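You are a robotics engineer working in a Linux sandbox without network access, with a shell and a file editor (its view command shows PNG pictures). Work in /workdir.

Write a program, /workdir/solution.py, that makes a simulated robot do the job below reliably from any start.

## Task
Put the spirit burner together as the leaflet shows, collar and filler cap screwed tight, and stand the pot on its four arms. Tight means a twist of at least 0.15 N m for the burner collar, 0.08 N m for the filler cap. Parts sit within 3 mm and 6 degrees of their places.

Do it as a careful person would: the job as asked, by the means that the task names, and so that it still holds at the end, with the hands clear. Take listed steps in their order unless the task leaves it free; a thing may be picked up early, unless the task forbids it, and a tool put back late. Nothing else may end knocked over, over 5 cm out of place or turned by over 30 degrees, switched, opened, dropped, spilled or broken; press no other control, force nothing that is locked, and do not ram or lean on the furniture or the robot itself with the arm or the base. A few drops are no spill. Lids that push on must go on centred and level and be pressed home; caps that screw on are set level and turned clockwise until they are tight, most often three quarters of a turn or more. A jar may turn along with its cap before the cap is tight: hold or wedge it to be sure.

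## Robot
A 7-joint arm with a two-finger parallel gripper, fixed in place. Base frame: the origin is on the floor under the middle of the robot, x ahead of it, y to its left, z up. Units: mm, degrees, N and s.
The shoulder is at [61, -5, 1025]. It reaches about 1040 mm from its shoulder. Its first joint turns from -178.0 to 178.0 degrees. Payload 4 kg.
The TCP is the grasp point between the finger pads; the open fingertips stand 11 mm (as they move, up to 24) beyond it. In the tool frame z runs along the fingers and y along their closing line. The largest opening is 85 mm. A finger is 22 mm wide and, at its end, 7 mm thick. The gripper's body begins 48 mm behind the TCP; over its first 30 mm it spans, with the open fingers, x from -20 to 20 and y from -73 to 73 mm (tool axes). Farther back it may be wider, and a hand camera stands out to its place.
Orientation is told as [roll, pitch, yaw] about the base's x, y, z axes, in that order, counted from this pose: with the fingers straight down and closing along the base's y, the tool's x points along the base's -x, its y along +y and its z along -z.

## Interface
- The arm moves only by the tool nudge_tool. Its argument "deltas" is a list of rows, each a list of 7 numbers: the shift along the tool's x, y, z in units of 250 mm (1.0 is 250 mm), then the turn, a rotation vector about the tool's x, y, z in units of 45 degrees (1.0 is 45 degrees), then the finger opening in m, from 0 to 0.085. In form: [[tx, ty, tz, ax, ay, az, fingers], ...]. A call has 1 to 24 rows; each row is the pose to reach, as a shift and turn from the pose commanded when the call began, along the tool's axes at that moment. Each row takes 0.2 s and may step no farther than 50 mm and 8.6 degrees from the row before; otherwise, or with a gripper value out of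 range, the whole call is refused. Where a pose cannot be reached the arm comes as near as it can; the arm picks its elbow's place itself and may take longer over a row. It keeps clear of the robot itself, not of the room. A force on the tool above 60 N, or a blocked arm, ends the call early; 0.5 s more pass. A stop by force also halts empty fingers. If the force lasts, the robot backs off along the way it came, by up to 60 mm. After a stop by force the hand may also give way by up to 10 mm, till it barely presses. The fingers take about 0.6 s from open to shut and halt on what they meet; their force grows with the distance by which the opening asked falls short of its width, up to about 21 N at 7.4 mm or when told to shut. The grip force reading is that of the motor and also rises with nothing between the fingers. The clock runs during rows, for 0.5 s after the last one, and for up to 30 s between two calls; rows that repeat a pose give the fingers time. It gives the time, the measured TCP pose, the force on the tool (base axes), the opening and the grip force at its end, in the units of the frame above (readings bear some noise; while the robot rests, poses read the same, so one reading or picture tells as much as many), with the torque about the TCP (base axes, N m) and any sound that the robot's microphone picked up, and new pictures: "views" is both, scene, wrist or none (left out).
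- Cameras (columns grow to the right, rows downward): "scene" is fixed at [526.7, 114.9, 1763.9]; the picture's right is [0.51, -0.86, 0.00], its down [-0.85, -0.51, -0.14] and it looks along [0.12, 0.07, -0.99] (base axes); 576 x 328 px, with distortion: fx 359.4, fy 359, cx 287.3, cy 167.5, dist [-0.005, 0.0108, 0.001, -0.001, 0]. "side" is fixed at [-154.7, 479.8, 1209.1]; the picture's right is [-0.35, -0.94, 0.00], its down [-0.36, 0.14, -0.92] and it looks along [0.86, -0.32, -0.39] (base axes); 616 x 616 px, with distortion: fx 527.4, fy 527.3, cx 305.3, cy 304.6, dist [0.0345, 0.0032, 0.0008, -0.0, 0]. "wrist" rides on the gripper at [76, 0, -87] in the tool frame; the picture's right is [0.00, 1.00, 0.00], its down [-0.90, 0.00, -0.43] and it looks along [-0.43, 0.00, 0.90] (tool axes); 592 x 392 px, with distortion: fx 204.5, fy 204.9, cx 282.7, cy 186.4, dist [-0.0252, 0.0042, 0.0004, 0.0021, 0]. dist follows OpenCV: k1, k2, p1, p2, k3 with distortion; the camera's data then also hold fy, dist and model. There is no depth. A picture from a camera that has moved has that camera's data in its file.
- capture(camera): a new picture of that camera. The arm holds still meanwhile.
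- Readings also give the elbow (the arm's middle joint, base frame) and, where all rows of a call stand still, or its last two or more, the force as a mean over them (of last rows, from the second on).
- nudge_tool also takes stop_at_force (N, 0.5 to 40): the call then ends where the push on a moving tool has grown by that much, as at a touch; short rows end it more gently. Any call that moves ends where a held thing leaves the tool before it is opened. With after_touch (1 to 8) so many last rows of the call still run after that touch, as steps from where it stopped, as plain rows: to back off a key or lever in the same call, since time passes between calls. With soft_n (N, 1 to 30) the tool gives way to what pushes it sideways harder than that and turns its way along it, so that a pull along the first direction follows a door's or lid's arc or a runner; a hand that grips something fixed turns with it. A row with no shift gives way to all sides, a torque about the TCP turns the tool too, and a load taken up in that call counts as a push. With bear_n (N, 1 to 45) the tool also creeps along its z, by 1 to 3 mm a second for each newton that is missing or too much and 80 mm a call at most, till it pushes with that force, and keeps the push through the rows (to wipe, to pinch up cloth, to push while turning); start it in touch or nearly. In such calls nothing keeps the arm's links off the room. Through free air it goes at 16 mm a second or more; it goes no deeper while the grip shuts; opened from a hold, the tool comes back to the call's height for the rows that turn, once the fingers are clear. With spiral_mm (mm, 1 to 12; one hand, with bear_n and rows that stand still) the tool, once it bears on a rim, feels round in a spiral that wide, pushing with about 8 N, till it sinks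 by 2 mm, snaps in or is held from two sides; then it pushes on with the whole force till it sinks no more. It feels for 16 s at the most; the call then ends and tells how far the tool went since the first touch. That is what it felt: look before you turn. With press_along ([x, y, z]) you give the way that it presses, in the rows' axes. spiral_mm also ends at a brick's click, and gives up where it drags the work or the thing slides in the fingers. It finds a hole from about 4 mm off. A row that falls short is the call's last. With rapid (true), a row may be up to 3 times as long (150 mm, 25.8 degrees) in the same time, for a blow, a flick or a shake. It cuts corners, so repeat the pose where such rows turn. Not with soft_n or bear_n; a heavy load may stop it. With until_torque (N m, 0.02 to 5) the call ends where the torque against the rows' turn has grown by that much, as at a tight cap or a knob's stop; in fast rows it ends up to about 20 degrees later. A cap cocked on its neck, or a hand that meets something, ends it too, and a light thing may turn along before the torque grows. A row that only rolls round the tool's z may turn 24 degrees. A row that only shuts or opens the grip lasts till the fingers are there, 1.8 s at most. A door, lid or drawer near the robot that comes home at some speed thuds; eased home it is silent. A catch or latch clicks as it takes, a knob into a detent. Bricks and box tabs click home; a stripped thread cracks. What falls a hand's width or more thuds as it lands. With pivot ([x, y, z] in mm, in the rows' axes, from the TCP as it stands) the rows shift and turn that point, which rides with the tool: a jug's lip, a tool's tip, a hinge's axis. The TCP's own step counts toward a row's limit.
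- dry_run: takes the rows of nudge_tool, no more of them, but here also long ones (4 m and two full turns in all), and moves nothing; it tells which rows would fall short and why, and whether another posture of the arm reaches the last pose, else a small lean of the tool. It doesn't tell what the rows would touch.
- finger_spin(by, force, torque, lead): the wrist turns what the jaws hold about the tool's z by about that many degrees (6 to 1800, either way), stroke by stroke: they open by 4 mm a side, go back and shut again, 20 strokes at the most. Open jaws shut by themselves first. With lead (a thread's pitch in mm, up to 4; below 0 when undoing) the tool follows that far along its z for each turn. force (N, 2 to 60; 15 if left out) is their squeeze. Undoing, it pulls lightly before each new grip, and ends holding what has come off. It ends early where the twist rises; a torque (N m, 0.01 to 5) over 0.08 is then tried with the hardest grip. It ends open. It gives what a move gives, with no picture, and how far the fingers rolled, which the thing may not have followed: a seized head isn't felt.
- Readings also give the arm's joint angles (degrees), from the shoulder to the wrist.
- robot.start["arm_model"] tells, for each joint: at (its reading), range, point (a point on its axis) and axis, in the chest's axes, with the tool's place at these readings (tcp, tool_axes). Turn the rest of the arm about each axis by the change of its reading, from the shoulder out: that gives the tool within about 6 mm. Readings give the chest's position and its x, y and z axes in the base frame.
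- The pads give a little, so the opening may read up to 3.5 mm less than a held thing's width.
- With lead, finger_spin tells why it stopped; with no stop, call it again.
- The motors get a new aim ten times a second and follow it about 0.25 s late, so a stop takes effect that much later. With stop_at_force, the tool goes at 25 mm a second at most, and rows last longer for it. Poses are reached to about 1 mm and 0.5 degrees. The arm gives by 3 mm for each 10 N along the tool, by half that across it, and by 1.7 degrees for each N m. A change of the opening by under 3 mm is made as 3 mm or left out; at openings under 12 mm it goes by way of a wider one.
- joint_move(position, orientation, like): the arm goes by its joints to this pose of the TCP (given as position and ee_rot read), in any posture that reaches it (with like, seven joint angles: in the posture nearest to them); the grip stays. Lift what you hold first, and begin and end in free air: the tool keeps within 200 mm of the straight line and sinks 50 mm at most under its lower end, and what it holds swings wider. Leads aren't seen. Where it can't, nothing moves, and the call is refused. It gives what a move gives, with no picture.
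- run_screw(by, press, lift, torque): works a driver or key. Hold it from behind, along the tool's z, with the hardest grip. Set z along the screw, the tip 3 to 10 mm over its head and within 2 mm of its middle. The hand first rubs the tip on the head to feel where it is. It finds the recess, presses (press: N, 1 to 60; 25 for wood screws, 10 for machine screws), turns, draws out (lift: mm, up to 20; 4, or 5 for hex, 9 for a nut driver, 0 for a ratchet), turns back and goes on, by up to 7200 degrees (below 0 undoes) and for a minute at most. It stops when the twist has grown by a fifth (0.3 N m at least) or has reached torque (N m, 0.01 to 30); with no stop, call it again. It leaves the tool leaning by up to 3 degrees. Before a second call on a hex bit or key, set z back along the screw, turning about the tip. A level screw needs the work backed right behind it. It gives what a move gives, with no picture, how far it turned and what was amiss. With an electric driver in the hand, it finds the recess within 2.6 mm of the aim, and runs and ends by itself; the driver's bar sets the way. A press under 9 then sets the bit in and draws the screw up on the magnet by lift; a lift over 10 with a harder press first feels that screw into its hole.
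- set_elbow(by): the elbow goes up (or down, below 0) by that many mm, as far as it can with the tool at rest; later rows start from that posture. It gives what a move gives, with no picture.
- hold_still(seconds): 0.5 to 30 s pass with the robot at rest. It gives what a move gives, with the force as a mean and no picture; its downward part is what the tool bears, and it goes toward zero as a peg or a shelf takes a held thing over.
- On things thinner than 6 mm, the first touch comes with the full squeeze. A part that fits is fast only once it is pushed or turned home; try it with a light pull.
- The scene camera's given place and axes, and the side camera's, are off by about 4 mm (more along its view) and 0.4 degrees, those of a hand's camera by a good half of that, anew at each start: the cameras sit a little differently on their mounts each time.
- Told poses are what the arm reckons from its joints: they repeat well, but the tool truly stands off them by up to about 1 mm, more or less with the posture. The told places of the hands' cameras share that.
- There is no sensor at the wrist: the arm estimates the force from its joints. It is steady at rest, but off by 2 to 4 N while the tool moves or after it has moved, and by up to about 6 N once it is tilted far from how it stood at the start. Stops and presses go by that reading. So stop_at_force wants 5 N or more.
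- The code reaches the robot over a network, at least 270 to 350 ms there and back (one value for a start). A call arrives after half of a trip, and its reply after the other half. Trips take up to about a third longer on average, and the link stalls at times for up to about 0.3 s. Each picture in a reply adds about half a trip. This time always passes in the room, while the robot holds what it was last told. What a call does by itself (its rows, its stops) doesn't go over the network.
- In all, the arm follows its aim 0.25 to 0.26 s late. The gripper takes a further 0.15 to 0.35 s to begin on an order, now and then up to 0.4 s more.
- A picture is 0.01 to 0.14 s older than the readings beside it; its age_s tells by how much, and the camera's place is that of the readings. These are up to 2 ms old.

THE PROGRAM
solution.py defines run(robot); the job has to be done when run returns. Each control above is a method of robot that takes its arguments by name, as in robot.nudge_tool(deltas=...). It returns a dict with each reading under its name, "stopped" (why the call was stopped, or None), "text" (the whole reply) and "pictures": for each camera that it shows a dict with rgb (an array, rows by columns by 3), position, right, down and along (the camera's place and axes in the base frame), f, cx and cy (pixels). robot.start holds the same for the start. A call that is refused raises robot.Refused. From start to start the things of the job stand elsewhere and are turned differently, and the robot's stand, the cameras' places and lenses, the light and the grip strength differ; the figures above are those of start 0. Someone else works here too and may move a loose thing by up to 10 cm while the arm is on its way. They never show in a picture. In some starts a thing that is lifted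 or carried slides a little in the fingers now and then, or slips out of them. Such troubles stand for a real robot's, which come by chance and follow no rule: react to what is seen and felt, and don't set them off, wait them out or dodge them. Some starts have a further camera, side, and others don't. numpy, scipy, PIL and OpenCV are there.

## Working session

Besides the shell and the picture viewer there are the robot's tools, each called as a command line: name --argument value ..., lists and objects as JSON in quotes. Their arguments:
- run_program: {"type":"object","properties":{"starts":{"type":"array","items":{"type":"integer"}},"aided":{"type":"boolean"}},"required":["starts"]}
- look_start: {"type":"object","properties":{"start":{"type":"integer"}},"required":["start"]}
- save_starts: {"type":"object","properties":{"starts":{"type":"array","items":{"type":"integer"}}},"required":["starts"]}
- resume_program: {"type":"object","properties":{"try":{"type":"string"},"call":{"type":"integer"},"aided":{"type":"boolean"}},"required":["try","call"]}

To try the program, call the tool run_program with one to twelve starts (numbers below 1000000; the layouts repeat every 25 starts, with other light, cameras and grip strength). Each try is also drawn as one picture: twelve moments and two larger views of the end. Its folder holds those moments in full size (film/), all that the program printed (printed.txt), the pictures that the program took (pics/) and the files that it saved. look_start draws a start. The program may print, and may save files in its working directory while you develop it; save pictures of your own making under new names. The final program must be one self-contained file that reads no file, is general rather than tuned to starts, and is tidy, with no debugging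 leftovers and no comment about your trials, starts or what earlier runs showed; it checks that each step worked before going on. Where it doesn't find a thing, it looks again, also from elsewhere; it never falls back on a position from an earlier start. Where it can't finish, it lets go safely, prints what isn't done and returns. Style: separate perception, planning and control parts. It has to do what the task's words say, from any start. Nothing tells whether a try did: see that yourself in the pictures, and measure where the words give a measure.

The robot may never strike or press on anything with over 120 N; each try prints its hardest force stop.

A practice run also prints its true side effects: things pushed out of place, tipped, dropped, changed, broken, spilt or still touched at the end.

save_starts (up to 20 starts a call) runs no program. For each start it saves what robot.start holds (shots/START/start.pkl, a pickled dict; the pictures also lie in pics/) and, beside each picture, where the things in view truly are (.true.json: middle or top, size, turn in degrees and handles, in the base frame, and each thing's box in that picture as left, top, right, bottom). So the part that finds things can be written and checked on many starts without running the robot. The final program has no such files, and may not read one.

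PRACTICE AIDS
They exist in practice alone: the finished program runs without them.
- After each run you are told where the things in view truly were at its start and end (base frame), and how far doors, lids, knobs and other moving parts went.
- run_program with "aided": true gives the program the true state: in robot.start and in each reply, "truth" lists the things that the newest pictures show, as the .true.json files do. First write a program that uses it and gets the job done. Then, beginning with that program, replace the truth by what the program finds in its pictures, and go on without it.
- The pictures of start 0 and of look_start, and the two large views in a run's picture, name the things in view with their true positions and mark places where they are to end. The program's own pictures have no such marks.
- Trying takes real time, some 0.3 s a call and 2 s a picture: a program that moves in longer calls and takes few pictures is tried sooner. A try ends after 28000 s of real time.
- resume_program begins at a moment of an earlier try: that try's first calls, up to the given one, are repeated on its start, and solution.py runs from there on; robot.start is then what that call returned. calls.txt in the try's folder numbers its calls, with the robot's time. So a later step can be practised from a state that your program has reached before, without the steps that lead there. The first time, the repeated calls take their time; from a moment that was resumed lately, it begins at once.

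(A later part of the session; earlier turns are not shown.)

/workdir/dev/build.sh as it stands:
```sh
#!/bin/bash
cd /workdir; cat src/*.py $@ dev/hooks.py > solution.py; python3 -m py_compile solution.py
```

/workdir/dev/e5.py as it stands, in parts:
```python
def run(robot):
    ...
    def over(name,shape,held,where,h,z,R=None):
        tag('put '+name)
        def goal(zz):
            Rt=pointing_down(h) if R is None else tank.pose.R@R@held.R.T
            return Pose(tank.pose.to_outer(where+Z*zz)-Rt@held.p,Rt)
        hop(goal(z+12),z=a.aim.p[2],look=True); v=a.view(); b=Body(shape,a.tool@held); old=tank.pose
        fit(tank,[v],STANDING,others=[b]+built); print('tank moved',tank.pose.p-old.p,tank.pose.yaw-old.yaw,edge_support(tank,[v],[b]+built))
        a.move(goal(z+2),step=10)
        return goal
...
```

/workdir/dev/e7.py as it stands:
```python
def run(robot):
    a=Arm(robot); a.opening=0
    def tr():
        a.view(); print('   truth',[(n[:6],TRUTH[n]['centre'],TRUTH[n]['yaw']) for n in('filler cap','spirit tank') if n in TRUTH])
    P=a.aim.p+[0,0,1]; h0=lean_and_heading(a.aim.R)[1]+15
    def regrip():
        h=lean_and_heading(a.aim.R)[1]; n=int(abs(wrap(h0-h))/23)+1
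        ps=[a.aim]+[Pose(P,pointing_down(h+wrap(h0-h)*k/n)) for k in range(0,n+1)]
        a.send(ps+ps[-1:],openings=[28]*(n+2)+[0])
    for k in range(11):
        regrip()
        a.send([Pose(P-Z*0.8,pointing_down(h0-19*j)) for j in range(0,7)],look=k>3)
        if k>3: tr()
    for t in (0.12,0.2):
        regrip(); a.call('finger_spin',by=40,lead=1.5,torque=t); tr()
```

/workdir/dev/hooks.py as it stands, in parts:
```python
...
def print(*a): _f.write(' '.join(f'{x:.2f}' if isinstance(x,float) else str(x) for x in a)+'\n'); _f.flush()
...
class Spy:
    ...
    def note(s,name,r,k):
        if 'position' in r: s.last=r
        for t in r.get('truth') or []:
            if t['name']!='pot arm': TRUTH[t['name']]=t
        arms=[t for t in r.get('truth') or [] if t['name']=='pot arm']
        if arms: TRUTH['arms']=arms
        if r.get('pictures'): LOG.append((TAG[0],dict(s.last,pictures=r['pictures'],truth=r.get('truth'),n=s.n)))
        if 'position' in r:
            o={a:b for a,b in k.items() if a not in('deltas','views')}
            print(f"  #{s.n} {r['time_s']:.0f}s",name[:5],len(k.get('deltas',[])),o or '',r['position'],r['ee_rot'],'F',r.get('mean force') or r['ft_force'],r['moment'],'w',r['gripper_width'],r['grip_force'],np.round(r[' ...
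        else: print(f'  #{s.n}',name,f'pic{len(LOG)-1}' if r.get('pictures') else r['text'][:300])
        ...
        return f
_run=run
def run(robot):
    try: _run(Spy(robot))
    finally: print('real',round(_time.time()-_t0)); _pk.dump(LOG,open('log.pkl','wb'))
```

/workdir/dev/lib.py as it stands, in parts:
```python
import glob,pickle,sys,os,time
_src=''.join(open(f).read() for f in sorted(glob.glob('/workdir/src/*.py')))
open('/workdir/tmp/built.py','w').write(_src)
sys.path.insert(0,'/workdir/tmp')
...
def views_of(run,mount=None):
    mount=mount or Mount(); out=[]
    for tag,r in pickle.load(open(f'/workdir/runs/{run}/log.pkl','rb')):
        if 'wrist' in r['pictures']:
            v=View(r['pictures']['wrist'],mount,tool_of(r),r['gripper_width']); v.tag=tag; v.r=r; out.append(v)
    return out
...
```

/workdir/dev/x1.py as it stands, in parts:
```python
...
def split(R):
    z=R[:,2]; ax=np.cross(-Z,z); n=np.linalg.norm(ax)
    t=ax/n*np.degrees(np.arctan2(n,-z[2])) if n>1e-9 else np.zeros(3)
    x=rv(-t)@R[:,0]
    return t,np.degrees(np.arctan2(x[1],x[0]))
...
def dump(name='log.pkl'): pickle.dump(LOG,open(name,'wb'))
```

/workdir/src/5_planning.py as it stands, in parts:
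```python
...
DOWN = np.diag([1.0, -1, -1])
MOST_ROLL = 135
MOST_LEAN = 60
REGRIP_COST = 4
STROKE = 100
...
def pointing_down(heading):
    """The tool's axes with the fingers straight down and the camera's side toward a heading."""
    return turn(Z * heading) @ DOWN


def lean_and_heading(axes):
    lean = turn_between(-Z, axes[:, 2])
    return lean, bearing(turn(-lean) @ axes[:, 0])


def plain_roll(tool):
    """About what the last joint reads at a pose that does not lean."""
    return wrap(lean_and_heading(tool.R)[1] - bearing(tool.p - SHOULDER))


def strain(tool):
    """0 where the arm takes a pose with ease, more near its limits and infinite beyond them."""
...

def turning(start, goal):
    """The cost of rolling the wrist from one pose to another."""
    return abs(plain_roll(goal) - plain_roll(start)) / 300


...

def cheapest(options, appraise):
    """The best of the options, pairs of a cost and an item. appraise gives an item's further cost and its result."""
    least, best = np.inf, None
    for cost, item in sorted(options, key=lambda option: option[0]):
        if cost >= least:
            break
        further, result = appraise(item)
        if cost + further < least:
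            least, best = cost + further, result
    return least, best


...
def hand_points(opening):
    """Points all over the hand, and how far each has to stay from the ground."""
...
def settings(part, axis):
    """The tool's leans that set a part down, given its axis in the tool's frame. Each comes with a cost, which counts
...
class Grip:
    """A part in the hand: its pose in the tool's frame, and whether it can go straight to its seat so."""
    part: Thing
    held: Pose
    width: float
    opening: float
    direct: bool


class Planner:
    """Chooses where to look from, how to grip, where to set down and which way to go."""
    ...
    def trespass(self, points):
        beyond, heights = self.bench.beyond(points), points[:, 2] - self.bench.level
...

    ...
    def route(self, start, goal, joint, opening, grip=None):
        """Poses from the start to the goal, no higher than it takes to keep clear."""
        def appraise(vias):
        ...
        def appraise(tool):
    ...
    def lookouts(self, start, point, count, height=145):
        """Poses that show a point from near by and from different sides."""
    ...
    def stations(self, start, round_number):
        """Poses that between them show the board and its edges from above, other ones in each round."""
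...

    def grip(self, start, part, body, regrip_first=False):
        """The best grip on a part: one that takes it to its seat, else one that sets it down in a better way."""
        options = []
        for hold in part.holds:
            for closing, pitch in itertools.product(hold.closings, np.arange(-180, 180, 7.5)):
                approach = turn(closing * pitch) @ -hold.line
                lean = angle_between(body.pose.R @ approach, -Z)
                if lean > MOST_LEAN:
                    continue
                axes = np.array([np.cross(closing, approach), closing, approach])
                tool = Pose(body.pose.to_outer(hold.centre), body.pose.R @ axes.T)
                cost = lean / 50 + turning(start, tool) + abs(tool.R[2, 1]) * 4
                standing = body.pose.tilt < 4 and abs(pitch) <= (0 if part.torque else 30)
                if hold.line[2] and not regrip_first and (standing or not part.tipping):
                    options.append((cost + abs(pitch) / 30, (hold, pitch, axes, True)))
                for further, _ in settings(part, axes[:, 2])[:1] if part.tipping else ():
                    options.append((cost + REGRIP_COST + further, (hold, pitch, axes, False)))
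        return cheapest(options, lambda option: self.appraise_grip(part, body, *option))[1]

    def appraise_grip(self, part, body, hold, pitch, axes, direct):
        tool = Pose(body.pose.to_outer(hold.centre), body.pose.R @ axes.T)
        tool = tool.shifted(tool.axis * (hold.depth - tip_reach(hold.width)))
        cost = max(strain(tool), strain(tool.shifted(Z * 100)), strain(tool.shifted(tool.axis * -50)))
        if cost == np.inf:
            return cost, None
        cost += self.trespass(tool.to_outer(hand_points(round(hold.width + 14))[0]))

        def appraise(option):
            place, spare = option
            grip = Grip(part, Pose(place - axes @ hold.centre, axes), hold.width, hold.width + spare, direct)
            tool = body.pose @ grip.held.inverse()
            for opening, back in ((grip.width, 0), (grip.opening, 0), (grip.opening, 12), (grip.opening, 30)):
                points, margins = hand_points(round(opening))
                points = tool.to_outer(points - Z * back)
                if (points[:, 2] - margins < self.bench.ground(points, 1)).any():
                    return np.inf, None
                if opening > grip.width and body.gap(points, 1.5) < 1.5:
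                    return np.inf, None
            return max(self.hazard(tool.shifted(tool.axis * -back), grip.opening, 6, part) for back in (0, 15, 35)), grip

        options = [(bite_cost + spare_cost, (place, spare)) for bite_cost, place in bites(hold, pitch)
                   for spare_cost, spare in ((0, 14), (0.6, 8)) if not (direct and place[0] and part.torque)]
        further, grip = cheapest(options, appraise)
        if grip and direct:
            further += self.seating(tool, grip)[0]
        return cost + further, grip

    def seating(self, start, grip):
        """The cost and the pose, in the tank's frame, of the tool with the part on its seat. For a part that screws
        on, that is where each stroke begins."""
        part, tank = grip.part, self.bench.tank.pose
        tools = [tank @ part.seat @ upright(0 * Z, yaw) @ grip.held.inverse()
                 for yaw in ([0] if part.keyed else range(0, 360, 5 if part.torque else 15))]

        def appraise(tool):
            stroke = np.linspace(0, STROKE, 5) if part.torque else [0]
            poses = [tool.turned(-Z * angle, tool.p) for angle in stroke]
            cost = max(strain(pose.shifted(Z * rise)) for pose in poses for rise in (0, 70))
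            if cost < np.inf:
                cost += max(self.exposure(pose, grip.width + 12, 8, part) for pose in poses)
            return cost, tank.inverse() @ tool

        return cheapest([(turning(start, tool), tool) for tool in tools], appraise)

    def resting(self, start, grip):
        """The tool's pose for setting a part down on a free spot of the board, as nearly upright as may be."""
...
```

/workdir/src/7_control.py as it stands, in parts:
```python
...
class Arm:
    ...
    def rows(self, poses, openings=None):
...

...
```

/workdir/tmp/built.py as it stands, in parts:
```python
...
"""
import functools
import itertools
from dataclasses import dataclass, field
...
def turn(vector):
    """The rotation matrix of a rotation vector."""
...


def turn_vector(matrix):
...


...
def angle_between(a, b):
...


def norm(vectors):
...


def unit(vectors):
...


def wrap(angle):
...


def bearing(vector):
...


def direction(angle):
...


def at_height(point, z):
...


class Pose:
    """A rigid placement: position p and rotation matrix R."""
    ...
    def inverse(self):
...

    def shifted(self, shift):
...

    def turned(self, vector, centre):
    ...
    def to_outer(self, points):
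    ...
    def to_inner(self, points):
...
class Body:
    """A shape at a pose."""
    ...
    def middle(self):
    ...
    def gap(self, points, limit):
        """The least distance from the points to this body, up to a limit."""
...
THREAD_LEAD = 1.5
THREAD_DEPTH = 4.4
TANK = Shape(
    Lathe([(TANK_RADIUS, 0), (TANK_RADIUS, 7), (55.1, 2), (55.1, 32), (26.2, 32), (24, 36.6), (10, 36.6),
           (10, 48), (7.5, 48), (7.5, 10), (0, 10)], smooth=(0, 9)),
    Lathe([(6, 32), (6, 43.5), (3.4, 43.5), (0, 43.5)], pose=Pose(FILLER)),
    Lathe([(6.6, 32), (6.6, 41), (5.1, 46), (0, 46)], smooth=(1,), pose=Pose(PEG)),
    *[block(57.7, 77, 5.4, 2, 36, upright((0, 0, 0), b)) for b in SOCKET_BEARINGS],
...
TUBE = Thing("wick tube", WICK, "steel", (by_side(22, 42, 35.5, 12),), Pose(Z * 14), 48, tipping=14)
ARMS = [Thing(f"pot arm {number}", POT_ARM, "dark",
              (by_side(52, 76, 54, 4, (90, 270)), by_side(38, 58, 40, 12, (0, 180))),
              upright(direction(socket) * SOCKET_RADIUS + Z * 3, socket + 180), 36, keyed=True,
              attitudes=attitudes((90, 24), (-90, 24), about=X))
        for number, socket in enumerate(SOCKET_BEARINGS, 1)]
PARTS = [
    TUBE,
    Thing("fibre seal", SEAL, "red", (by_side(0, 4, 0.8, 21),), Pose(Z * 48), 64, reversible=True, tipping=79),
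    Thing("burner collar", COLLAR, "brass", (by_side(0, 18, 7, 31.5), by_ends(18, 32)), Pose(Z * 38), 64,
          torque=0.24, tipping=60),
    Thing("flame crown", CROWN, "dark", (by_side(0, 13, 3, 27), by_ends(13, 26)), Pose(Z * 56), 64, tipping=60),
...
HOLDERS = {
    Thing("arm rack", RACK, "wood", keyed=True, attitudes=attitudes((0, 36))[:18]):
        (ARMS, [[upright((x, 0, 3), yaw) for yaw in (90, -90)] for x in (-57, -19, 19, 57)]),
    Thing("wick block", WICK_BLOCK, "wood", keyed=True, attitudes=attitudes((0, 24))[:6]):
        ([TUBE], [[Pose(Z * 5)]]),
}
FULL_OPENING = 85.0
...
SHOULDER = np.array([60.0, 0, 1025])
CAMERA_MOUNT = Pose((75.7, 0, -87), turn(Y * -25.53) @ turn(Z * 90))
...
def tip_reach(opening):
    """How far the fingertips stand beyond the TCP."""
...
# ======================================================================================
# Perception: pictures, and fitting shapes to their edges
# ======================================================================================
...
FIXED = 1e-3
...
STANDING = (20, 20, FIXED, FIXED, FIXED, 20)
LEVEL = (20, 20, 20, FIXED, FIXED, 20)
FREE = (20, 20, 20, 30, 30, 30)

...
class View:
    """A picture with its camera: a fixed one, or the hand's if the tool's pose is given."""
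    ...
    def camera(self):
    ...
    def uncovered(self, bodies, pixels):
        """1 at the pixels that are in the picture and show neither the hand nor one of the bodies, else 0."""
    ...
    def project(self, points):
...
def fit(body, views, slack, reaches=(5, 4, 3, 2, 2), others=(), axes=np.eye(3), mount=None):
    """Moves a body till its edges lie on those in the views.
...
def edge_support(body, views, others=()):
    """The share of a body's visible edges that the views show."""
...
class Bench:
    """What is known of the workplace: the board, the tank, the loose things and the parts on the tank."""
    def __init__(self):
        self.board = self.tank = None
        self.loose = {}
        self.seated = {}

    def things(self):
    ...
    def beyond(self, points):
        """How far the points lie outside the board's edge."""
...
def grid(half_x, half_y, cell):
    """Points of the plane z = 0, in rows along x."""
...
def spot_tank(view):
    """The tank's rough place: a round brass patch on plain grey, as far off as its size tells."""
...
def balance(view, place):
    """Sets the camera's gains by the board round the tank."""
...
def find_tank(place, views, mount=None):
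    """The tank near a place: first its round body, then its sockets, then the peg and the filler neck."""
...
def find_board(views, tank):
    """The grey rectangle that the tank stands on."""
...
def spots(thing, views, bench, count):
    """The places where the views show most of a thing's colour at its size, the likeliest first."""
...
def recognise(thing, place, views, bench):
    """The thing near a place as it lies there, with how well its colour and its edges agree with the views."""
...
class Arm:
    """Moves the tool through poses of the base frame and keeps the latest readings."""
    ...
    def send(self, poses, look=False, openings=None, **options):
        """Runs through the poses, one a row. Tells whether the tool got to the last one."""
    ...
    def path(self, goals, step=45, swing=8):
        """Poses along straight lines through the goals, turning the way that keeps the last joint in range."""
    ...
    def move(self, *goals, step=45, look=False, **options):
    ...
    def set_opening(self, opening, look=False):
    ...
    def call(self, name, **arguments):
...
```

```bash
cd /workdir && sed -i 's/^MOST_ROLL = 135/MOST_ROLL = 162/' src/5_planning.py && python3 - <<'E'
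s=open('src/5_planning.py').read()
s=s.replace('''def turning(start, goal):''','''def within_reach(tool):
    """The pose leaned outward as little as it takes to reach it."""
    outward = np.cross(unit(at_height(tool.p - SHOULDER, 0)), Z)
    leaned = [tool.turned(outward * lean, tool.p) for lean in range(0, 45, 4)]
    return next((pose for pose in leaned if strain(pose) < 1), tool)


def turning(start, goal):''')
open('src/5_planning.py','w').write(s)
s=open('src/4_finding.py').read()
s=s.replace("        self.loose = {}\n","        self.loose = {}\n        self.stowed = set()\n")
s+='''

def nearest_views(views, place, count=4):
    """The views that show a place from nearest."""
    seeing = [view for view in views if view.uncovered((), view.project(place + grid(20, 20, 20))).all()]
    return sorted(seeing, key=lambda view: norm(view.camera.p - place))[:count]


def search(thing, views, bench, rejected=()):
    """The body that is likeliest to be this thing anywhere on or by the board, or None."""
    best, found = 0.6, None
    for place in spots(thing, views, bench, 6):
        near = nearest_views(views, place)
        if len(near) < 2 or any(norm(place - other) < 15 for other in rejected):
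            continue
        body, share, support = recognise(thing, place, near, bench)
        score = share + support - max(0, bench.beyond(body.middle) - 30) / 200
        if score > best and not any(other.gap(body.middle[None], 0) < -2 for other in bench.bodies(thing)):
            best, found = score, body
        if best > 1.3:
            break
    return found


def occupant(part, holder, slot, views, bench):
    """The part as it stands in a holder's slot, or None if the slot is empty."""
    near = nearest_views(views, holder.pose.to_outer(slot[0].p), 5)
    others = bench.bodies(part)
    bodies = [fit(Body(part.shape, holder.pose @ pose), near, STOWED, (3, 2, 2), others) for pose in slot]
    body = max(bodies, key=lambda body: edge_support(body, near, others))
    return body if near and edge_support(body, near, others) > 0.3 else None


def take_stock(views, bench, rejected):
    """Finds the holders and all parts that are not yet on the tank."""
    bench.loose, bench.stowed = {}, set()
    for thing, (parts, slots) in HOLDERS.items():
        holder = search(thing, views, bench)
        if holder is None:
            continue
        bench.loose[thing] = holder
        wanted = [part for part in parts if part not in bench.seated]
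        for slot in slots:
            body = occupant(wanted[0], holder, slot, views, bench) if wanted else None
            if body is not None:
                bench.stowed.add(wanted[0])
                bench.loose[wanted.pop(0)] = body
    for part in sorted(PARTS, key=lambda part: (part is TUBE or part in ARMS, -part.shape.radius)):
        if part not in bench.seated and part not in bench.loose:
            body = search(part, views, bench, rejected[part])
            if body is not None:
                bench.loose[part] = body


def in_hand(grip, view):
    """A gripped part's pose in the tool's frame as one view shows it, and how well it shows."""
    body = fit(Body(grip.part.shape, view.tool @ grip.held), [view], (3, 0.5, 3, 1, 5, FIXED), axes=view.tool.R)
    return view.tool.inverse() @ body.pose, edge_support(body, [view])
'''
open('src/4_finding.py','w').write(s)
s=open('src/3_views.py').read()
s=s.replace("FREE = (","STOWED = (3, 3, 0.3, 1.5, 1.5, 1.5)\nFREE = (")
open('src/3_views.py','w').write(s)
s=open('src/1_geometry.py').read()
s=s.replace("import functools\n","import collections\nimport functools\n")
open('src/1_geometry.py','w').write(s)
E
cat > src/8_job.py <<'E'
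# ======================================================================================
# The job
# ======================================================================================


class Mishap(Exception):
    """A step went wrong in a way that a fresh look and another try may mend."""


class Stuck(Exception):
    """The job cannot be finished."""


class Job:
    """Takes the parts in the leaflet's order: finds each, brings it to its seat and checks that it sits there."""

    def __init__(self, robot):
        self.arm, self.bench = Arm(robot), Bench()
        self.planner = Planner(self.bench)
        self.grip = None
        self.surveys = 0
        self.rejected = collections.defaultdict(list)

    # ---- Getting about and looking

    def travel(self, goal, look=False):
        arm = self.arm
        poses = self.planner.route(arm.aim, goal, arm.roll, arm.opening, self.grip)
        if not arm.send(poses + poses[-1:], look):
            raise Mishap(arm.stopped or "the arm fell short")

    def look_from(self, poses):
        self.arm.opening = FULL_OPENING
        views = []
        for pose in poses:
            try:
                self.travel(pose, look=True)
            except Mishap:
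                if self.arm.stopped:
                    raise
            views.append(self.arm.view())
        return views

    def glance(self, place, heading):
        """A view from high up, for when nothing is yet known of the bench."""
        arm = self.arm
        goal = within_reach(Pose(place, pointing_down(heading)))
        level = max(arm.aim.p[2], place[2])
        arm.move(Pose(at_height(arm.aim.p, level), arm.aim.R), Pose(at_height(place, level), goal.R), goal, look=True)
        return arm.view()

    def arrive(self):
        """Finds the tank and the board, and learns from the tank how the hand's camera sits."""
        arm, pictures = self.arm, self.arm.reading["pictures"]
        arm.opening, level = FULL_OPENING, arm.aim.p[2]
        fixed = [View(pictures[name]) for name in pictures if name != "wrist"]
        sweep = (self.glance(at_height(SHOULDER + direction(side) * reach, level), side)
                 for reach in (450, 620) for side in (0, 40, -40, 80, -80))
        for view in itertools.chain(fixed, [arm.view()], sweep):
            place = spot_tank(view)
            if place is not None:
                outward = bearing(place - SHOULDER)
                view = self.glance(place + Z * 290 - direction(outward) * 30, outward)
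                place = spot_tank(view)
            if place is None:
                continue
            balance(view, place)
            views = [view] + [self.glance(place + Z * 90, outward + side) for side in (0, 90, -90)]
            tank = find_tank(place, views, arm.mount)
            print('tank', tank.pose.p, tank.pose.yaw, edge_support(tank, views), arm.mount.pose.p)  # dev
            if edge_support(tank, views) > 0.55:
                self.bench.tank, self.bench.board = tank, find_board(views, tank)
                return
            arm.mount.pose = CAMERA_MOUNT
        raise Stuck("the tank was not found")

    def survey(self):
        TAG[0] = 'survey'  # dev
        views = self.look_from(self.planner.stations(self.arm.aim, self.surveys))
        self.surveys += 1
        self.follow_tank(nearest_views(views, self.bench.tank.middle), firmly=False)
        take_stock(views, self.bench, self.rejected)
        dev_stock(self)  # dev

    def follow_tank(self, views, firmly=True):
        """Brings the tank's pose up to date, and tells whether it stood where it was thought to stand."""
        bench, tool = self.bench, self.arm.tool
        others = list(bench.things().values()) + ([Body(self.grip.part.shape, tool @ self.grip.held)] if self.grip else [])
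        tank = fit(Body(TANK, bench.tank.pose), views, STANDING, others=others)
        support = edge_support(tank, views, others)
        print('   tank moved', tank.pose.p - bench.tank.pose.p, wrap(tank.pose.yaw - bench.tank.pose.yaw), support)  # dev
        if support > 0.45:
            bench.tank = tank if firmly else bench.tank
            return True
        place, views = bench.tank.pose.p, []
        for side in (-40, 40):
            self.travel(within_reach(Pose(place + Z * 230, pointing_down(bearing(place - SHOULDER) + side))), look=True)
            views.append(self.arm.view())
        places = [found for found in map(spot_tank, views) if found is not None]
        tanks = [find_tank(at_height(found, bench.level), views) for found in places + [place]]
        bench.tank = max(tanks, key=lambda body: edge_support(body, views))
        if edge_support(bench.tank, views) < 0.35:
            raise Stuck("the tank is no longer to be seen")
        return False

    def locate(self, part):
        """The part as it lies now, seen from near by, and those views."""
        bench = self.bench
        for _ in range(5):
            if part not in bench.loose:
                self.survey()
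            if part not in bench.loose:
                continue
            body = bench.loose[part]
            place = body.pose.to_outer(part.shape.heart)
            TAG[0] = 'locate ' + part.name  # dev
            views = self.look_from(self.planner.lookouts(self.arm.aim, place, 3, 135 + part.shape.radius / 2))
            if part in bench.stowed:
                others = bench.bodies(part)
                share, support = 1, edge_support(fit(body, views, STOWED, (4, 3, 2, 2), others), views, others)
            else:
                body, share, support = recognise(part, place, views, bench)
            dev_found(self, part, body, share, support)  # dev
            if support > 0.4 and share + support > 0.8:
                bench.loose[part] = body
                return body, views
            self.rejected[part].append(place)
            del bench.loose[part]
        raise Stuck(f"the {part.name} was not found")

    # ---- Taking and leaving

    def pick(self, part, body, views):
        arm, bench = self.arm, self.bench
        grip = self.planner.grip(arm.aim, part, body)
        if grip is None:
            raise Mishap("there is no room to grip it")
        print('   grip', grip.direct, grip.held.p, grip.held.tilt, grip.width, grip.opening)  # dev
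        TAG[0] = 'pick ' + part.name  # dev
        reach_in = tip_reach(grip.opening) - grip.held.to_outer(part.shape.solids[0].corners)[:, 2].min()
        arm.opening = grip.opening
        self.travel(body.pose @ grip.held.inverse() @ Pose(-Z * (reach_in + 22)), look=True)
        others, last = [bench.board, *bench.bodies(part)], [arm.view()]
        still = fit(Body(part.shape, body.pose), last, (2, 2, FIXED, FIXED, FIXED, FIXED), (3, 2), others)
        print('   still', still.pose.p - body.pose.p, edge_support(still, last, others))  # dev
        if edge_support(still, last, others) < 0.25:
            raise Mishap("it is no longer there")
        fit(body, views + last, (2, 2, FIXED, FIXED, FIXED, FIXED), (2, 2), others)
        tool = body.pose @ grip.held.inverse()
        if not arm.move(tool, step=5, stop_at_force=8):
            if norm(arm.aim.p - tool.p) > 3:
                raise Mishap("the fingers met something")
            arm.move(arm.aim @ Pose(-Z * 0.7))
        grip.held = grip.held.shifted(arm.tool.to_inner(tool.p) * (1, 0, 1))
        arm.set_opening(0, look=True)
        if abs(arm.width - grip.width + 0.5) > min(3.5, 0.7 * grip.width):
            raise Mishap("the fingers did not close on it")
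        grip.width, grip.first_seen = arm.width, in_hand(grip, arm.view())[0]
        self.grip = grip
        del bench.loose[part]
        bench.stowed.discard(part)
        TAG[0] = 'lift ' + part.name  # dev
        if not arm.move(arm.aim.shifted(Z * 40), step=10, look=True):
            raise Mishap(arm.stopped or "it could not be lifted")
        self.check_grip()

    def check_grip(self):
        """Looks whether the part still lies in the fingers as it did, and takes note if it has slid."""
        arm, grip = self.arm, self.grip
        if arm.width < grip.width - min(3, grip.width / 2):
            raise Mishap("it slipped out of the fingers")
        seen, support = in_hand(grip, arm.view())
        slide = seen @ grip.first_seen.inverse()
        print('   in hand', seen.p - grip.first_seen.p, turn_vector(slide.R), support, 'ref', grip.first_seen.p - grip.held.p)  # dev
        dev_hand(self)  # dev

    def let_go(self):
        """Opens the fingers and draws them off what they held. Gives its pose."""
        arm, grip = self.arm, self.grip
        pose = arm.tool @ grip.held
        arm.set_opening(max(arm.width, grip.width + 10))
        self.grip = None
        reach_in = tip_reach(grip.width) - grip.held.to_outer(grip.part.shape.solids[0].corners)[:, 2].min()
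        arm.move(arm.aim @ Pose(-Z * (reach_in + 25)), step=10)
        return pose

    def set_down(self):
        """Puts the part in the hand on a free spot of the board."""
        arm, part = self.arm, self.grip.part
        tool = self.planner.resting(arm.aim, self.grip)
        if tool is None:
            raise Stuck(f"there is no room to set the {part.name} down")
        TAG[0] = 'rest ' + part.name  # dev
        self.travel(tool.shifted(Z * 30), look=True)
        self.check_grip()
        arm.move(tool.shifted(Z * 6), step=5, stop_at_force=8)
        if not arm.stopped:
            arm.move(tool.shifted(-Z * 0.3), step=1.2, stop_at_force=7)
        self.bench.loose[part] = Body(part.shape, self.let_go())

    def recover(self, part):
        """After a mishap: gets the hand clear, and what it holds onto the board."""
        arm = self.arm
        if self.grip and arm.width < self.grip.width - min(3, self.grip.width / 2):
            self.grip = None
        elif not self.grip and arm.opening == 0:
            arm.set_opening(arm.width + 14)
        rise = self.bench.level + 130 - arm.aim.p[2]
        if rise > 0:
            arm.move(arm.aim.shifted(Z * rise if self.grip else arm.aim.axis * -min(rise, 60)), step=10)
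        if self.grip:
            self.set_down()

    # ---- Putting together

    def insert(self):
        """Lowers the part in the hand onto its seat, feeling for the way in if it stands on a rim."""
        arm, bench, grip = self.arm, self.bench, self.grip
        part = grip.part
        seat = self.planner.seating(arm.aim, grip)[1]
        if seat is None:
            raise Mishap("its seat cannot be reached so")
        seat = seat @ grip.held
        depth = seat.p[2] + THREAD_DEPTH * bool(part.torque)

        def tool_at(height):
            return bench.tank.pose @ Pose(at_height(seat.p, height), seat.R) @ grip.held.inverse()

        def height():
            return bench.tank.pose.to_inner((arm.tool @ grip.held).p)[2]

        TAG[0] = 'insert ' + part.name  # dev
        for _ in range(3):
            self.travel(tool_at(part.entry + 14), look=True)
            self.check_grip()
            if self.follow_tank([arm.view()]):
                break
        arm.move(tool_at(part.entry + 4), step=10)
        arm.move(tool_at(depth - 2.5), step=1.5, stop_at_force=7)
        print('   down at', bench.tank.pose.to_inner((arm.tool @ grip.held).p), depth)  # dev
        if height() > depth + 2.5:
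            arm.send([arm.aim] * 3, bear_n=10, spiral_mm=4, press_along=[*map(float, -Z @ arm.aim.R)])
            print('   spiral', bench.tank.pose.to_inner((arm.tool @ grip.held).p))  # dev
            arm.aim = arm.tool
        if height() > depth + 2.5:
            raise Mishap("it did not go down on its seat")

    def screw(self):
        """Turns the part in the hand till it is tight, stroke by stroke."""
        arm, bench, part = self.arm, self.bench, self.grip.part
        start = bench.tank.pose.inverse() @ arm.aim
        TAG[0] = 'screw ' + part.name  # dev
        for stroke in range(1, 20):
            arm.call("finger_spin", by=STROKE, lead=THREAD_LEAD, torque=part.torque)
            arm.opening = arm.width
            if "twist" in arm.stopped:
                return
            sunk = min(THREAD_DEPTH, THREAD_LEAD * stroke * STROKE / 360)
            arm.move((bench.tank.pose @ start).shifted(-Z * sunk))
        raise Stuck(f"the {part.name} does not get tight")

    def sits(self, part, pose):
        """Looks whether a part that was left at a pose sits on its seat, and takes note either way."""
        bench = self.bench
        body = Body(part.shape, bench.tank.pose @ part.seat)
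        bench.loose[part] = body
        TAG[0] = 'check ' + part.name  # dev
        views = self.look_from(self.planner.lookouts(self.arm.aim, body.middle, 2, 135 + part.shape.radius / 2))
        del bench.loose[part]
        self.follow_tank(views)
        others = bench.bodies()
        body.pose = bench.tank.pose @ part.seat
        fit(body, views, (4, 4, 6, 3, 3, 3 if part.keyed else FIXED), others=others)
        miss = (bench.tank.pose @ part.seat).inverse() @ body.pose
        print('   SITS', part.name, miss.p, turn_vector(miss.R), edge_support(body, views, others))  # dev
        bench.seated[part] = part.seat
        return True

    def install(self, part):
        for _ in range(9):
            try:
                self.pick(part, *self.locate(part))
                if not self.grip.direct:
                    self.set_down()
                    continue
                self.insert()
                if part.torque:
                    self.screw()
                if self.sits(part, self.let_go()):
                    return
            except Mishap as mishap:
                print(f"{part.name}: {mishap}")
                self.recover(part)
        raise Stuck(f"the {part.name} could not be put in its place")

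    def stand_clear(self):
        arm = self.arm
        arm.move(within_reach(Pose(arm.aim.p + Z * 100, arm.aim.R)), step=20)


def run(robot):
    job = Job(robot)
    try:
        job.arrive()
        for part in PARTS:
            print('=====', part.name)  # dev
            job.install(part)
        print("The burner is together and the pot stands on it.")
    except (Stuck, Mishap) as reason:
        print(f"Stopped: {reason}. Not done:", ", ".join(part.name for part in PARTS if part not in job.bench.seated))
    job.stand_clear()
E
python3 - <<'E'
s=open('/workdir/src/5_planning.py').read()
s=s.replace("    direct: bool\n","    direct: bool\n    first_seen: Pose = None\n")
open('/workdir/src/5_planning.py','w').write(s)
s=open('/workdir/dev/hooks.py').read()
s=s.replace("_run=run\n",'''def dev_truth(part,body):
    ts=TRUTH.get('arms',[]) if part in ARMS else [TRUTH[k] for k in [{'pot':'one cup pot'}.get(part.name,part.name)] if k in TRUTH]
    return min(ts,key=lambda t:norm(body.middle-t['centre'])) if ts else None
def dev_err(part,body):
    t=dev_truth(part,body)
    return f"at {body.middle.round(1)} tilt {body.pose.tilt:.0f}" if t is None else f"err {(body.middle-t['centre']).round(1)} tilt {body.pose.tilt:.0f}/{t['tilt']}"+(' !!!' if norm(body.middle-t['centre'])>6 else '')
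def dev_stock(job):
    print('   stock:',' | '.join(th.name.split()[-1]+' '+dev_err(th,b) for th,b in job.bench.loose.items()),'MISSING',[p.name for p in PARTS if p not in job.bench.loose and p not in job.bench.seated])
def dev_found(job,part,body,share,support): print('   FOUND',part.name,dev_err(part,body),float(share),float(support))
def dev_hand(job):
    b=Body(job.grip.part.shape,job.arm.tool@job.grip.held)
    if TRUTH: print('   hand truth',dev_err(job.grip.part,b))
_run=run
''')
s=s.replace("    try: _run(Spy(robot))\n","    try: _run(Spy(robot))\n    except Exception:\n        import traceback; print(traceback.format_exc()); raise\n")
s=s.replace("for t in r.get('truth') or []:\n            if t['name']!='pot arm': TRUTH[t['name']]=t","for t in r.get('truth') or []:\n            if t['name']!='pot arm' and 'tilt' in t: TRUTH[t['name']]=t")
open('/workdir/dev/hooks.py','w').write(s)
s=open('/workdir/dev/lib.py').read()
s=s.replace("_src=''.join(open(f).read() for f in sorted(glob.glob('/workdir/src/*.py')))","_src=''.join(l for f in sorted(glob.glob('/workdir/src/*.py')) for l in open(f) if not l.rstrip().endswith('# dev'))")
s=s.replace("open('/workdir/tmp/built.py','w').write(_src)","open(f'/workdir/tmp/built{os.getpid()}.tmp','w').write(_src); os.replace(f'/workdir/tmp/built{os.getpid()}.tmp','/workdir/tmp/built.py')")
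open('/workdir/dev/lib.py','w').write(s)
E
cat > tmp/t10.py <<'E'
import sys,json,collections; sys.path.insert(0,'/workdir/dev')
from lib import *
NAMES={'pot':'one cup pot'}
for s in [int(a) for a in sys.argv[1:]]:
    L=views_of(f'008_start{s}'); T={t['name']:t for v in L for t in v.r['truth']}; m=L[0].mount; t0=time.time()
    V=[v for v in L if v.tag in('first','cal','survey')]; p=spot_tank(V[0]); balance(V[0],p)
    b=Bench(); b.tank=find_tank(p,V[:4],m); b.board=find_board(V[:4],b.tank); t0=time.time()
    take_stock(V[4:],b,collections.defaultdict(list)); print('---',s,round(time.time()-t0,1),[p.name for p in PARTS if p not in b.loose],len(b.stowed),
      [(th.name,round(norm(x.middle-T[NAMES.get(th.name,th.name)]['centre']))) for th,x in b.loose.items() if th not in ARMS and norm(x.middle-T[NAMES.get(th.name,th.name)]['centre'])>5])
    pickle.dump((b.tank.pose,b.board.pose,{th.name:x.pose for th,x in b.loose.items()},T),open(f'tmp/bench{s}.pkl','wb'))
    P=Planner(b); here=V[-1].tool
    t0=time.time(); st=P.stations(here,0); print('stations',round(time.time()-t0,1),[(round(lean_and_heading(t.R)[1]),round(norm(lean_and_heading(t.R)[0]))) for t in st])
    for part in PARTS:
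        if part not in b.loose: continue
        t0=time.time(); body=b.loose[part]; lk=P.lookouts(here,body.pose.to_outer(part.shape.heart),3,135+part.shape.radius/2); t1=time.time()
        g=P.grip(lk[-1],part,body); t2=time.time()
        if g is None: print(part.name,'NO GRIP'); continue
        tool=body.pose@g.held.inverse(); l,h=lean_and_heading(tool.R); del b.loose[part]
        if g.direct: c,to=P.seating(tool,g); to=b.tank.pose@to
        else: c=0; to=P.resting(tool,g)
        t3=time.time(); r=P.route(tool.shifted(Z*40),to.shifted(Z*45),0,g.width,g); t4=time.time(); l2,h2=lean_and_heading(to.R)
        print(f"{part.name[-7:]:7} tilt {body.pose.tilt:3.0f} look",[round(lean_and_heading(t.R)[1]) for t in lk],f"dir {g.direct:d} h {h:.0f} lean {norm(l):.0f} op {g.opening} held {g.held.p.round()} -> h {h2:.0f} lean {norm(l2):.0f} t{(to@g.held).tilt:.0f} c {c:.1f} route {len(r)} top {max(q.p[2] for q in r)-737:.0f} T",np.round([t1-t0,t2-t1,t3-t2,t4-t3],1))
        b.seated[part]=part.seat; here=to
E
(python3 tmp/t10.py 4 > tmp/o1 2>&1 & python3 tmp/t10.py 22 > tmp/o2 2>&1; wait; cat tmp/o1 tmp/o2)
```

```text
--- 4 12.0 [] 4 [('wick block', 199), ('fibre seal', 374), ('wick tube', 451)]
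stations 0.1 [(60, 0), (60, 0), (60, 0), (60, 15), (60, 0), (90, 0), (120, 0), (120, 0)]
ck tube tilt  87 look [-60, -30, 90] dir 0 h -48 lean 16 op 26 held [29.  0. 26.] -> h 90 lean 10 t93 c 0.0 route 18 top 73 T [0.4 1.2 0.4 0.3]
fibre seal NO GRIP
 collar tilt  90 look [60, 150, 120] dir 0 h -46 lean 27 op 45.5 held [ 8.  0. 18.] -> h -60 lean 20 t92 c 0.0 route 9 top 90 T [0.9 1.1 0.2 0.1]
e crown tilt   0 look [-60, 0, 120] dir 1 h 121 lean 0 op 41 held [ 0.  0. 26.] -> h 107 lean 0 t0 c 0.2 route 4 top 127 T [0.1 0.8 0.  0. ]
ler cap tilt   0 look [90, 60, -30] dir 0 h 5 lean 22 op 35 held [-4.  0. 31.] -> h 0 lean 23 t0 c 0.0 route 2 top 75 T [ 0.1 10.9  0.2  0. ]
d guard tilt   0 look [0, 90, 90] dir 1 h 82 lean 0 op 72 held [ 0.  0. 43.] -> h 62 lean 0 t0 c 0.1 route 8 top 150 T [0.1 0.6 0.  0.1]
snuffer tilt   0 look [120, 30, 30] dir 1 h -103 lean 8 op 35 held [ 1.  0. 32.] -> h 47 lean 7 t0 c 0.5 route 19 top 108 T [0.3 5.8 0.  0. ]
t arm 1 tilt   1 look [-60, -90, -90] dir 1 h 45 lean 1 op 18 held [ 0.  0. 78.] -> h -88 lean 0 t0 c 1.2 route 21 top 190 T [0.3 0.8 0.  0.1]
t arm 2 tilt   2 look [-90, 0, -90] dir 1 h 43 lean 2 op 18 held [ 0.  0. 78.] -> h 2 lean 0 t0 c 0.2 route 10 top 190 T [0.1 0.2 0.  0.1]
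t arm 3 tilt   3 look [-30, -60, -90] dir 1 h 45 lean 3 op 18 held [ 0.  0. 78.] -> h 92 lean 0 t0 c 0.1 route 10 top 190 T [0.1 0.2 0.  0. ]
t arm 4 tilt   0 look [90, 60, -90] dir 1 h -136 lean 0 op 18 held [ 0.  0. 78.] -> h 2 lean 0 t0 c 0.4 route 20 top 150 T [0.1 0.9 0.  0.1]
pot     tilt   0 look [0, 30, -60] dir 1 h -30 lean 0 op 69 held [ 0.  0. 50.] -> h -13 lean 0 t0 c 0.0 route 4 top 173 T [0.1 0.6 0.  0. ]
--- 22 10.3 [] 5 [('wind guard', 361)]
stations 0.1 [(30, 15), (30, 15), (30, 15), (60, 30), (60, 0), (90, 0), (120, 0), (150, 0)]
ck tube tilt   1 look [30, 90, 120] dir 1 h 120 lean 1 op 26 held [ 0.  0. 60.] -> h 115 lean 0 t0 c 1.2 route 5 top 118 T [0.2 3.6 0.  0. ]
re seal tilt   0 look [120, 120, 60] dir 1 h 68 lean 0 op 35 held [ 0.  0. 25.] -> h 55 lean 0 t0 c 0.0 route 4 top 117 T [0.1 0.5 0.  0. ]
 collar tilt  90 look [90, 150, 30] dir 0 h -51 lean 22 op 45.5 held [ 8.  0. 18.] -> h -30 lean 20 t92 c 0.0 route 3 top 81 T [0.3 0.9 0.3 0. ]
e crown tilt   0 look [-60, -30, -90] dir 1 h -56 lean 0 op 41 held [ 0.  0. 26.] -> h -50 lean 0 t0 c 0.3 route 4 top 127 T [0.1 0.9 0.  0. ]
ler cap tilt   0 look [-30, 0, 0] dir 1 h 13 lean 0 op 35 held [ 0.  0. 32.] -> h 0 lean 0 t0 c 2.7 route 7 top 120 T [ 0.1 10.5  0.5  0. ]
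d guard tilt  16 look [-60, 30, 0] dir 0 h -2 lean 30 op 72 held [-6.  0. 42.] -> h 0 lean 15 t0 c 0.0 route 10 top 150 T [0.1 1.  0.2 0.1]
snuffer tilt 100 look [-30, 60, 90] dir 0 h 46 lean 43 op 35 held [-5.  0. 16.] -> h 60 lean 38 t105 c 0.0 route 5 top 77 T [0.3 0.8 2.6 0.1]
t arm 1 tilt   1 look [0, -60, 90] dir 1 h 45 lean 7 op 18 held [ 8.  0. 77.] -> h -95 lean 8 t0 c 2.0 route 20 top 150 T [0.6 1.8 0.  0.2]
t arm 2 tilt   2 look [-90, -60, -90] dir 1 h 44 lean 2 op 18 held [ 0.  0. 78.] -> h -5 lean 0 t0 c 0.2 route 11 top 190 T [0.2 0.2 0.  0.1]
t arm 3 tilt   1 look [-30, -60, -90] dir 1 h 45 lean 1 op 18 held [ 0.  0. 78.] -> h 85 lean 0 t0 c 0.1 route 6 top 126 T [0.1 0.1 0.  0. ]
t arm 4 tilt   2 look [60, 60, -90] dir 1 h 45 lean 16 op 18 held [17.  0. 76.] -> h 175 lean 15 t0 c 1.4 route 19 top 150 T [0.1 1.  0.  0. ]
pot     tilt   0 look [120, 0, 30] dir 0 h 26 lean 23 op 69 held [-18.   0.  46.] -> h 30 lean 22 t0 c 0.0 route 2 top 94 T [0.1 0.8 0.2 0. ]
```

```bash
cd /workdir && python3 - <<'E'
s=open('src/5_planning.py').read()
s=s.replace('''def cheapest(options, appraise):
    """The best of the options, pairs of a cost and an item. appraise gives an item's further cost and its result."""
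    least, best = np.inf, None
    for cost, item in sorted(options, key=lambda option: option[0]):
        if cost >= least:
            break
        further, result = appraise(item)
        if cost + further < least:
            least, best = cost + further, result
    return least, best
''','''def cheapest(options, appraise, patience=400):
    """The best of the options, pairs of a cost and an item. appraise gives an item's further cost and its result.

    Once one will do, only so many more are tried as patience allows.
    """
    least, best = np.inf, None
    for cost, item in sorted(options, key=lambda option: option[0]):
        patience -= least < np.inf
        if cost >= least or patience < 0:
            break
        further, result = appraise(item)
        if cost + further < least:
            least, best = cost + further, result
    return least, best
''')
s=s.replace("plain_roll(start)) / 300","plain_roll(start)) / 200")
a=s.index("    def grip(self"); b=s.index("        def appraise(option):\n            place, spare")
s=s[:a]+'''    def grip(self, start, part, body):
        """The best grip on a part: one that takes it to its seat, else one that sets it down in a better way."""
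        options = []
        for hold in part.holds:
            hand = hand_points(round(hold.width + 14))[0]
            for closing, pitch in itertools.product(hold.closings, np.arange(-180, 180, 7.5)):
                approach = turn(closing * pitch) @ -hold.line
                lean = angle_between(body.pose.R @ approach, -Z)
                if lean > MOST_LEAN:
                    continue
                axes = np.array([np.cross(closing, approach), closing, approach])
                tool = body.pose @ Pose(hold.centre + approach * (hold.depth - tip_reach(hold.width)), axes.T)
                cost = max(strain(tool), strain(tool.shifted(Z * 100)), strain(tool @ Pose(-Z * 50)))
                cost += lean / 50 + turning(start, tool) + 4 * abs(tool.R[2, 1]) + self.trespass(tool.to_outer(hand))
                standing = body.pose.tilt < 4 and abs(pitch) <= (0 if part.torque else 30)
                if hold.line[2] and (standing or not part.tipping):
                    options.append((cost + abs(pitch) / 30, (hold, pitch, axes, True)))
                for further, _ in settings(part, axes[:, 2])[:1] if part.tipping else ():
                    options.append((cost + REGRIP_COST + further, (hold, pitch, axes, False)))
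        return cheapest(options, lambda option: self.appraise_grip(part, body, *option), 60)[1]

    def appraise_grip(self, part, body, hold, pitch, axes, direct):
        """The cost and the grip for the best place of the part on the pads, with the tool turned as given."""
'''+s[b:]
s=s.replace('''        further, grip = cheapest(options, appraise)
        if grip and direct:
            further += self.seating(tool, grip)[0]
        return cost + further, grip
''','''        cost, grip = cheapest(options, appraise, 12)
        if grip and direct:
            cost += 0.4 * self.seating(body.pose @ grip.held.inverse(), grip, 3)[0]
        return cost, grip
''')
s=s.replace("def seating(self, start, grip):","def seating(self, start, grip, patience=72):")
s=s.replace("        return cheapest([(turning(start, tool), tool) for tool in tools], appraise)","        return cheapest([(turning(start, tool) / 2, tool) for tool in tools], appraise, patience)")
s=s.replace("            cost += 0.4 * self.seating(body.pose @ grip.held.inverse(), grip, 3)[0]\n","            seating = self.seating(body.pose @ grip.held.inverse(), grip, 0)[0]\n            cost += seating if part.keyed or seating == np.inf else 0\n")
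open('src/5_planning.py','w').write(s)
E
cat > dev/e8.py <<'E'
def run(robot):
    job=Job(robot); TAG[0]='cal'; job.arrive(); job.survey()
    for part in PARTS[:8]+PARTS[-1:]:
        try:
            body,views=job.locate(part); g=job.planner.grip(job.arm.aim,part,body)
            if g is None: print('   NO GRIP'); continue
            tool=body.pose@g.held.inverse(); l,h=lean_and_heading(tool.R); print('   grip',g.direct,g.held.p,g.held.tilt,g.opening,'heading',h,'lean',l)
            if norm(l)>20:
                r=robot.dry_run(deltas=job.arm.rows([tool.shifted(Z*100),tool]))
        except (Stuck,Mishap) as e: print('   FAILED',e)
E
(python3 tmp/t10.py 4 > tmp/o1 2>&1 & python3 tmp/t10.py 22 > tmp/o2 2>&1; wait; cat tmp/o1 tmp/o2 | grep -E "cap|snuff|seal|Error|line|pot"); dev/build.sh dev/e8.py
```

```text
--- 4 11.7 [] 4 [('wick block', 199), ('fibre seal', 374), ('wick tube', 451)]
fibre seal NO GRIP
ler cap tilt   0 look [-30, 30, 30] dir 1 h -115 lean 0 op 35 held [ 0.  0. 32.] -> h 7 lean 0 t0 c 2.6 route 19 top 120 T [0.2 0.8 0.4 0.1]
snuffer tilt   0 look [120, 30, 30] dir 1 h 47 lean 23 op 35 held [-3.  0. 31.] -> h -118 lean 22 t0 c 3.8 route 25 top 120 T [0.3 0.8 0.  0.1]
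pot     tilt   0 look [0, 30, -60] dir 1 h -30 lean 0 op 69 held [ 0.  0. 50.] -> h -13 lean 0 t0 c 0.0 route 4 top 173 T [0.1 0.8 0.  0. ]
re seal tilt   0 look [90, 90, 30] dir 1 h 38 lean 0 op 35 held [ 0.  0. 25.] -> h 25 lean 0 t0 c 0.0 route 4 top 117 T [0.1 0.7 0.  0. ]
ler cap tilt   0 look [-30, 0, 0] dir 1 h -2 lean 0 op 35 held [ 0.  0. 32.] -> h 0 lean 0 t0 c 2.8 route 7 top 120 T [0.1 0.7 0.4 0. ]
snuffer tilt 100 look [-30, 60, 60] dir 0 h 46 lean 43 op 35 held [-5.  0. 16.] -> h 60 lean 38 t105 c 0.0 route 5 top 77 T [0.3 0.4 1.  0.1]
pot     tilt   0 look [120, 0, 30] dir 0 h 26 lean 23 op 69 held [-18.   0.  46.] -> h 30 lean 22 t0 c 0.0 route 2 top 94 T [0.1 0.9 0.2 0. ]
```

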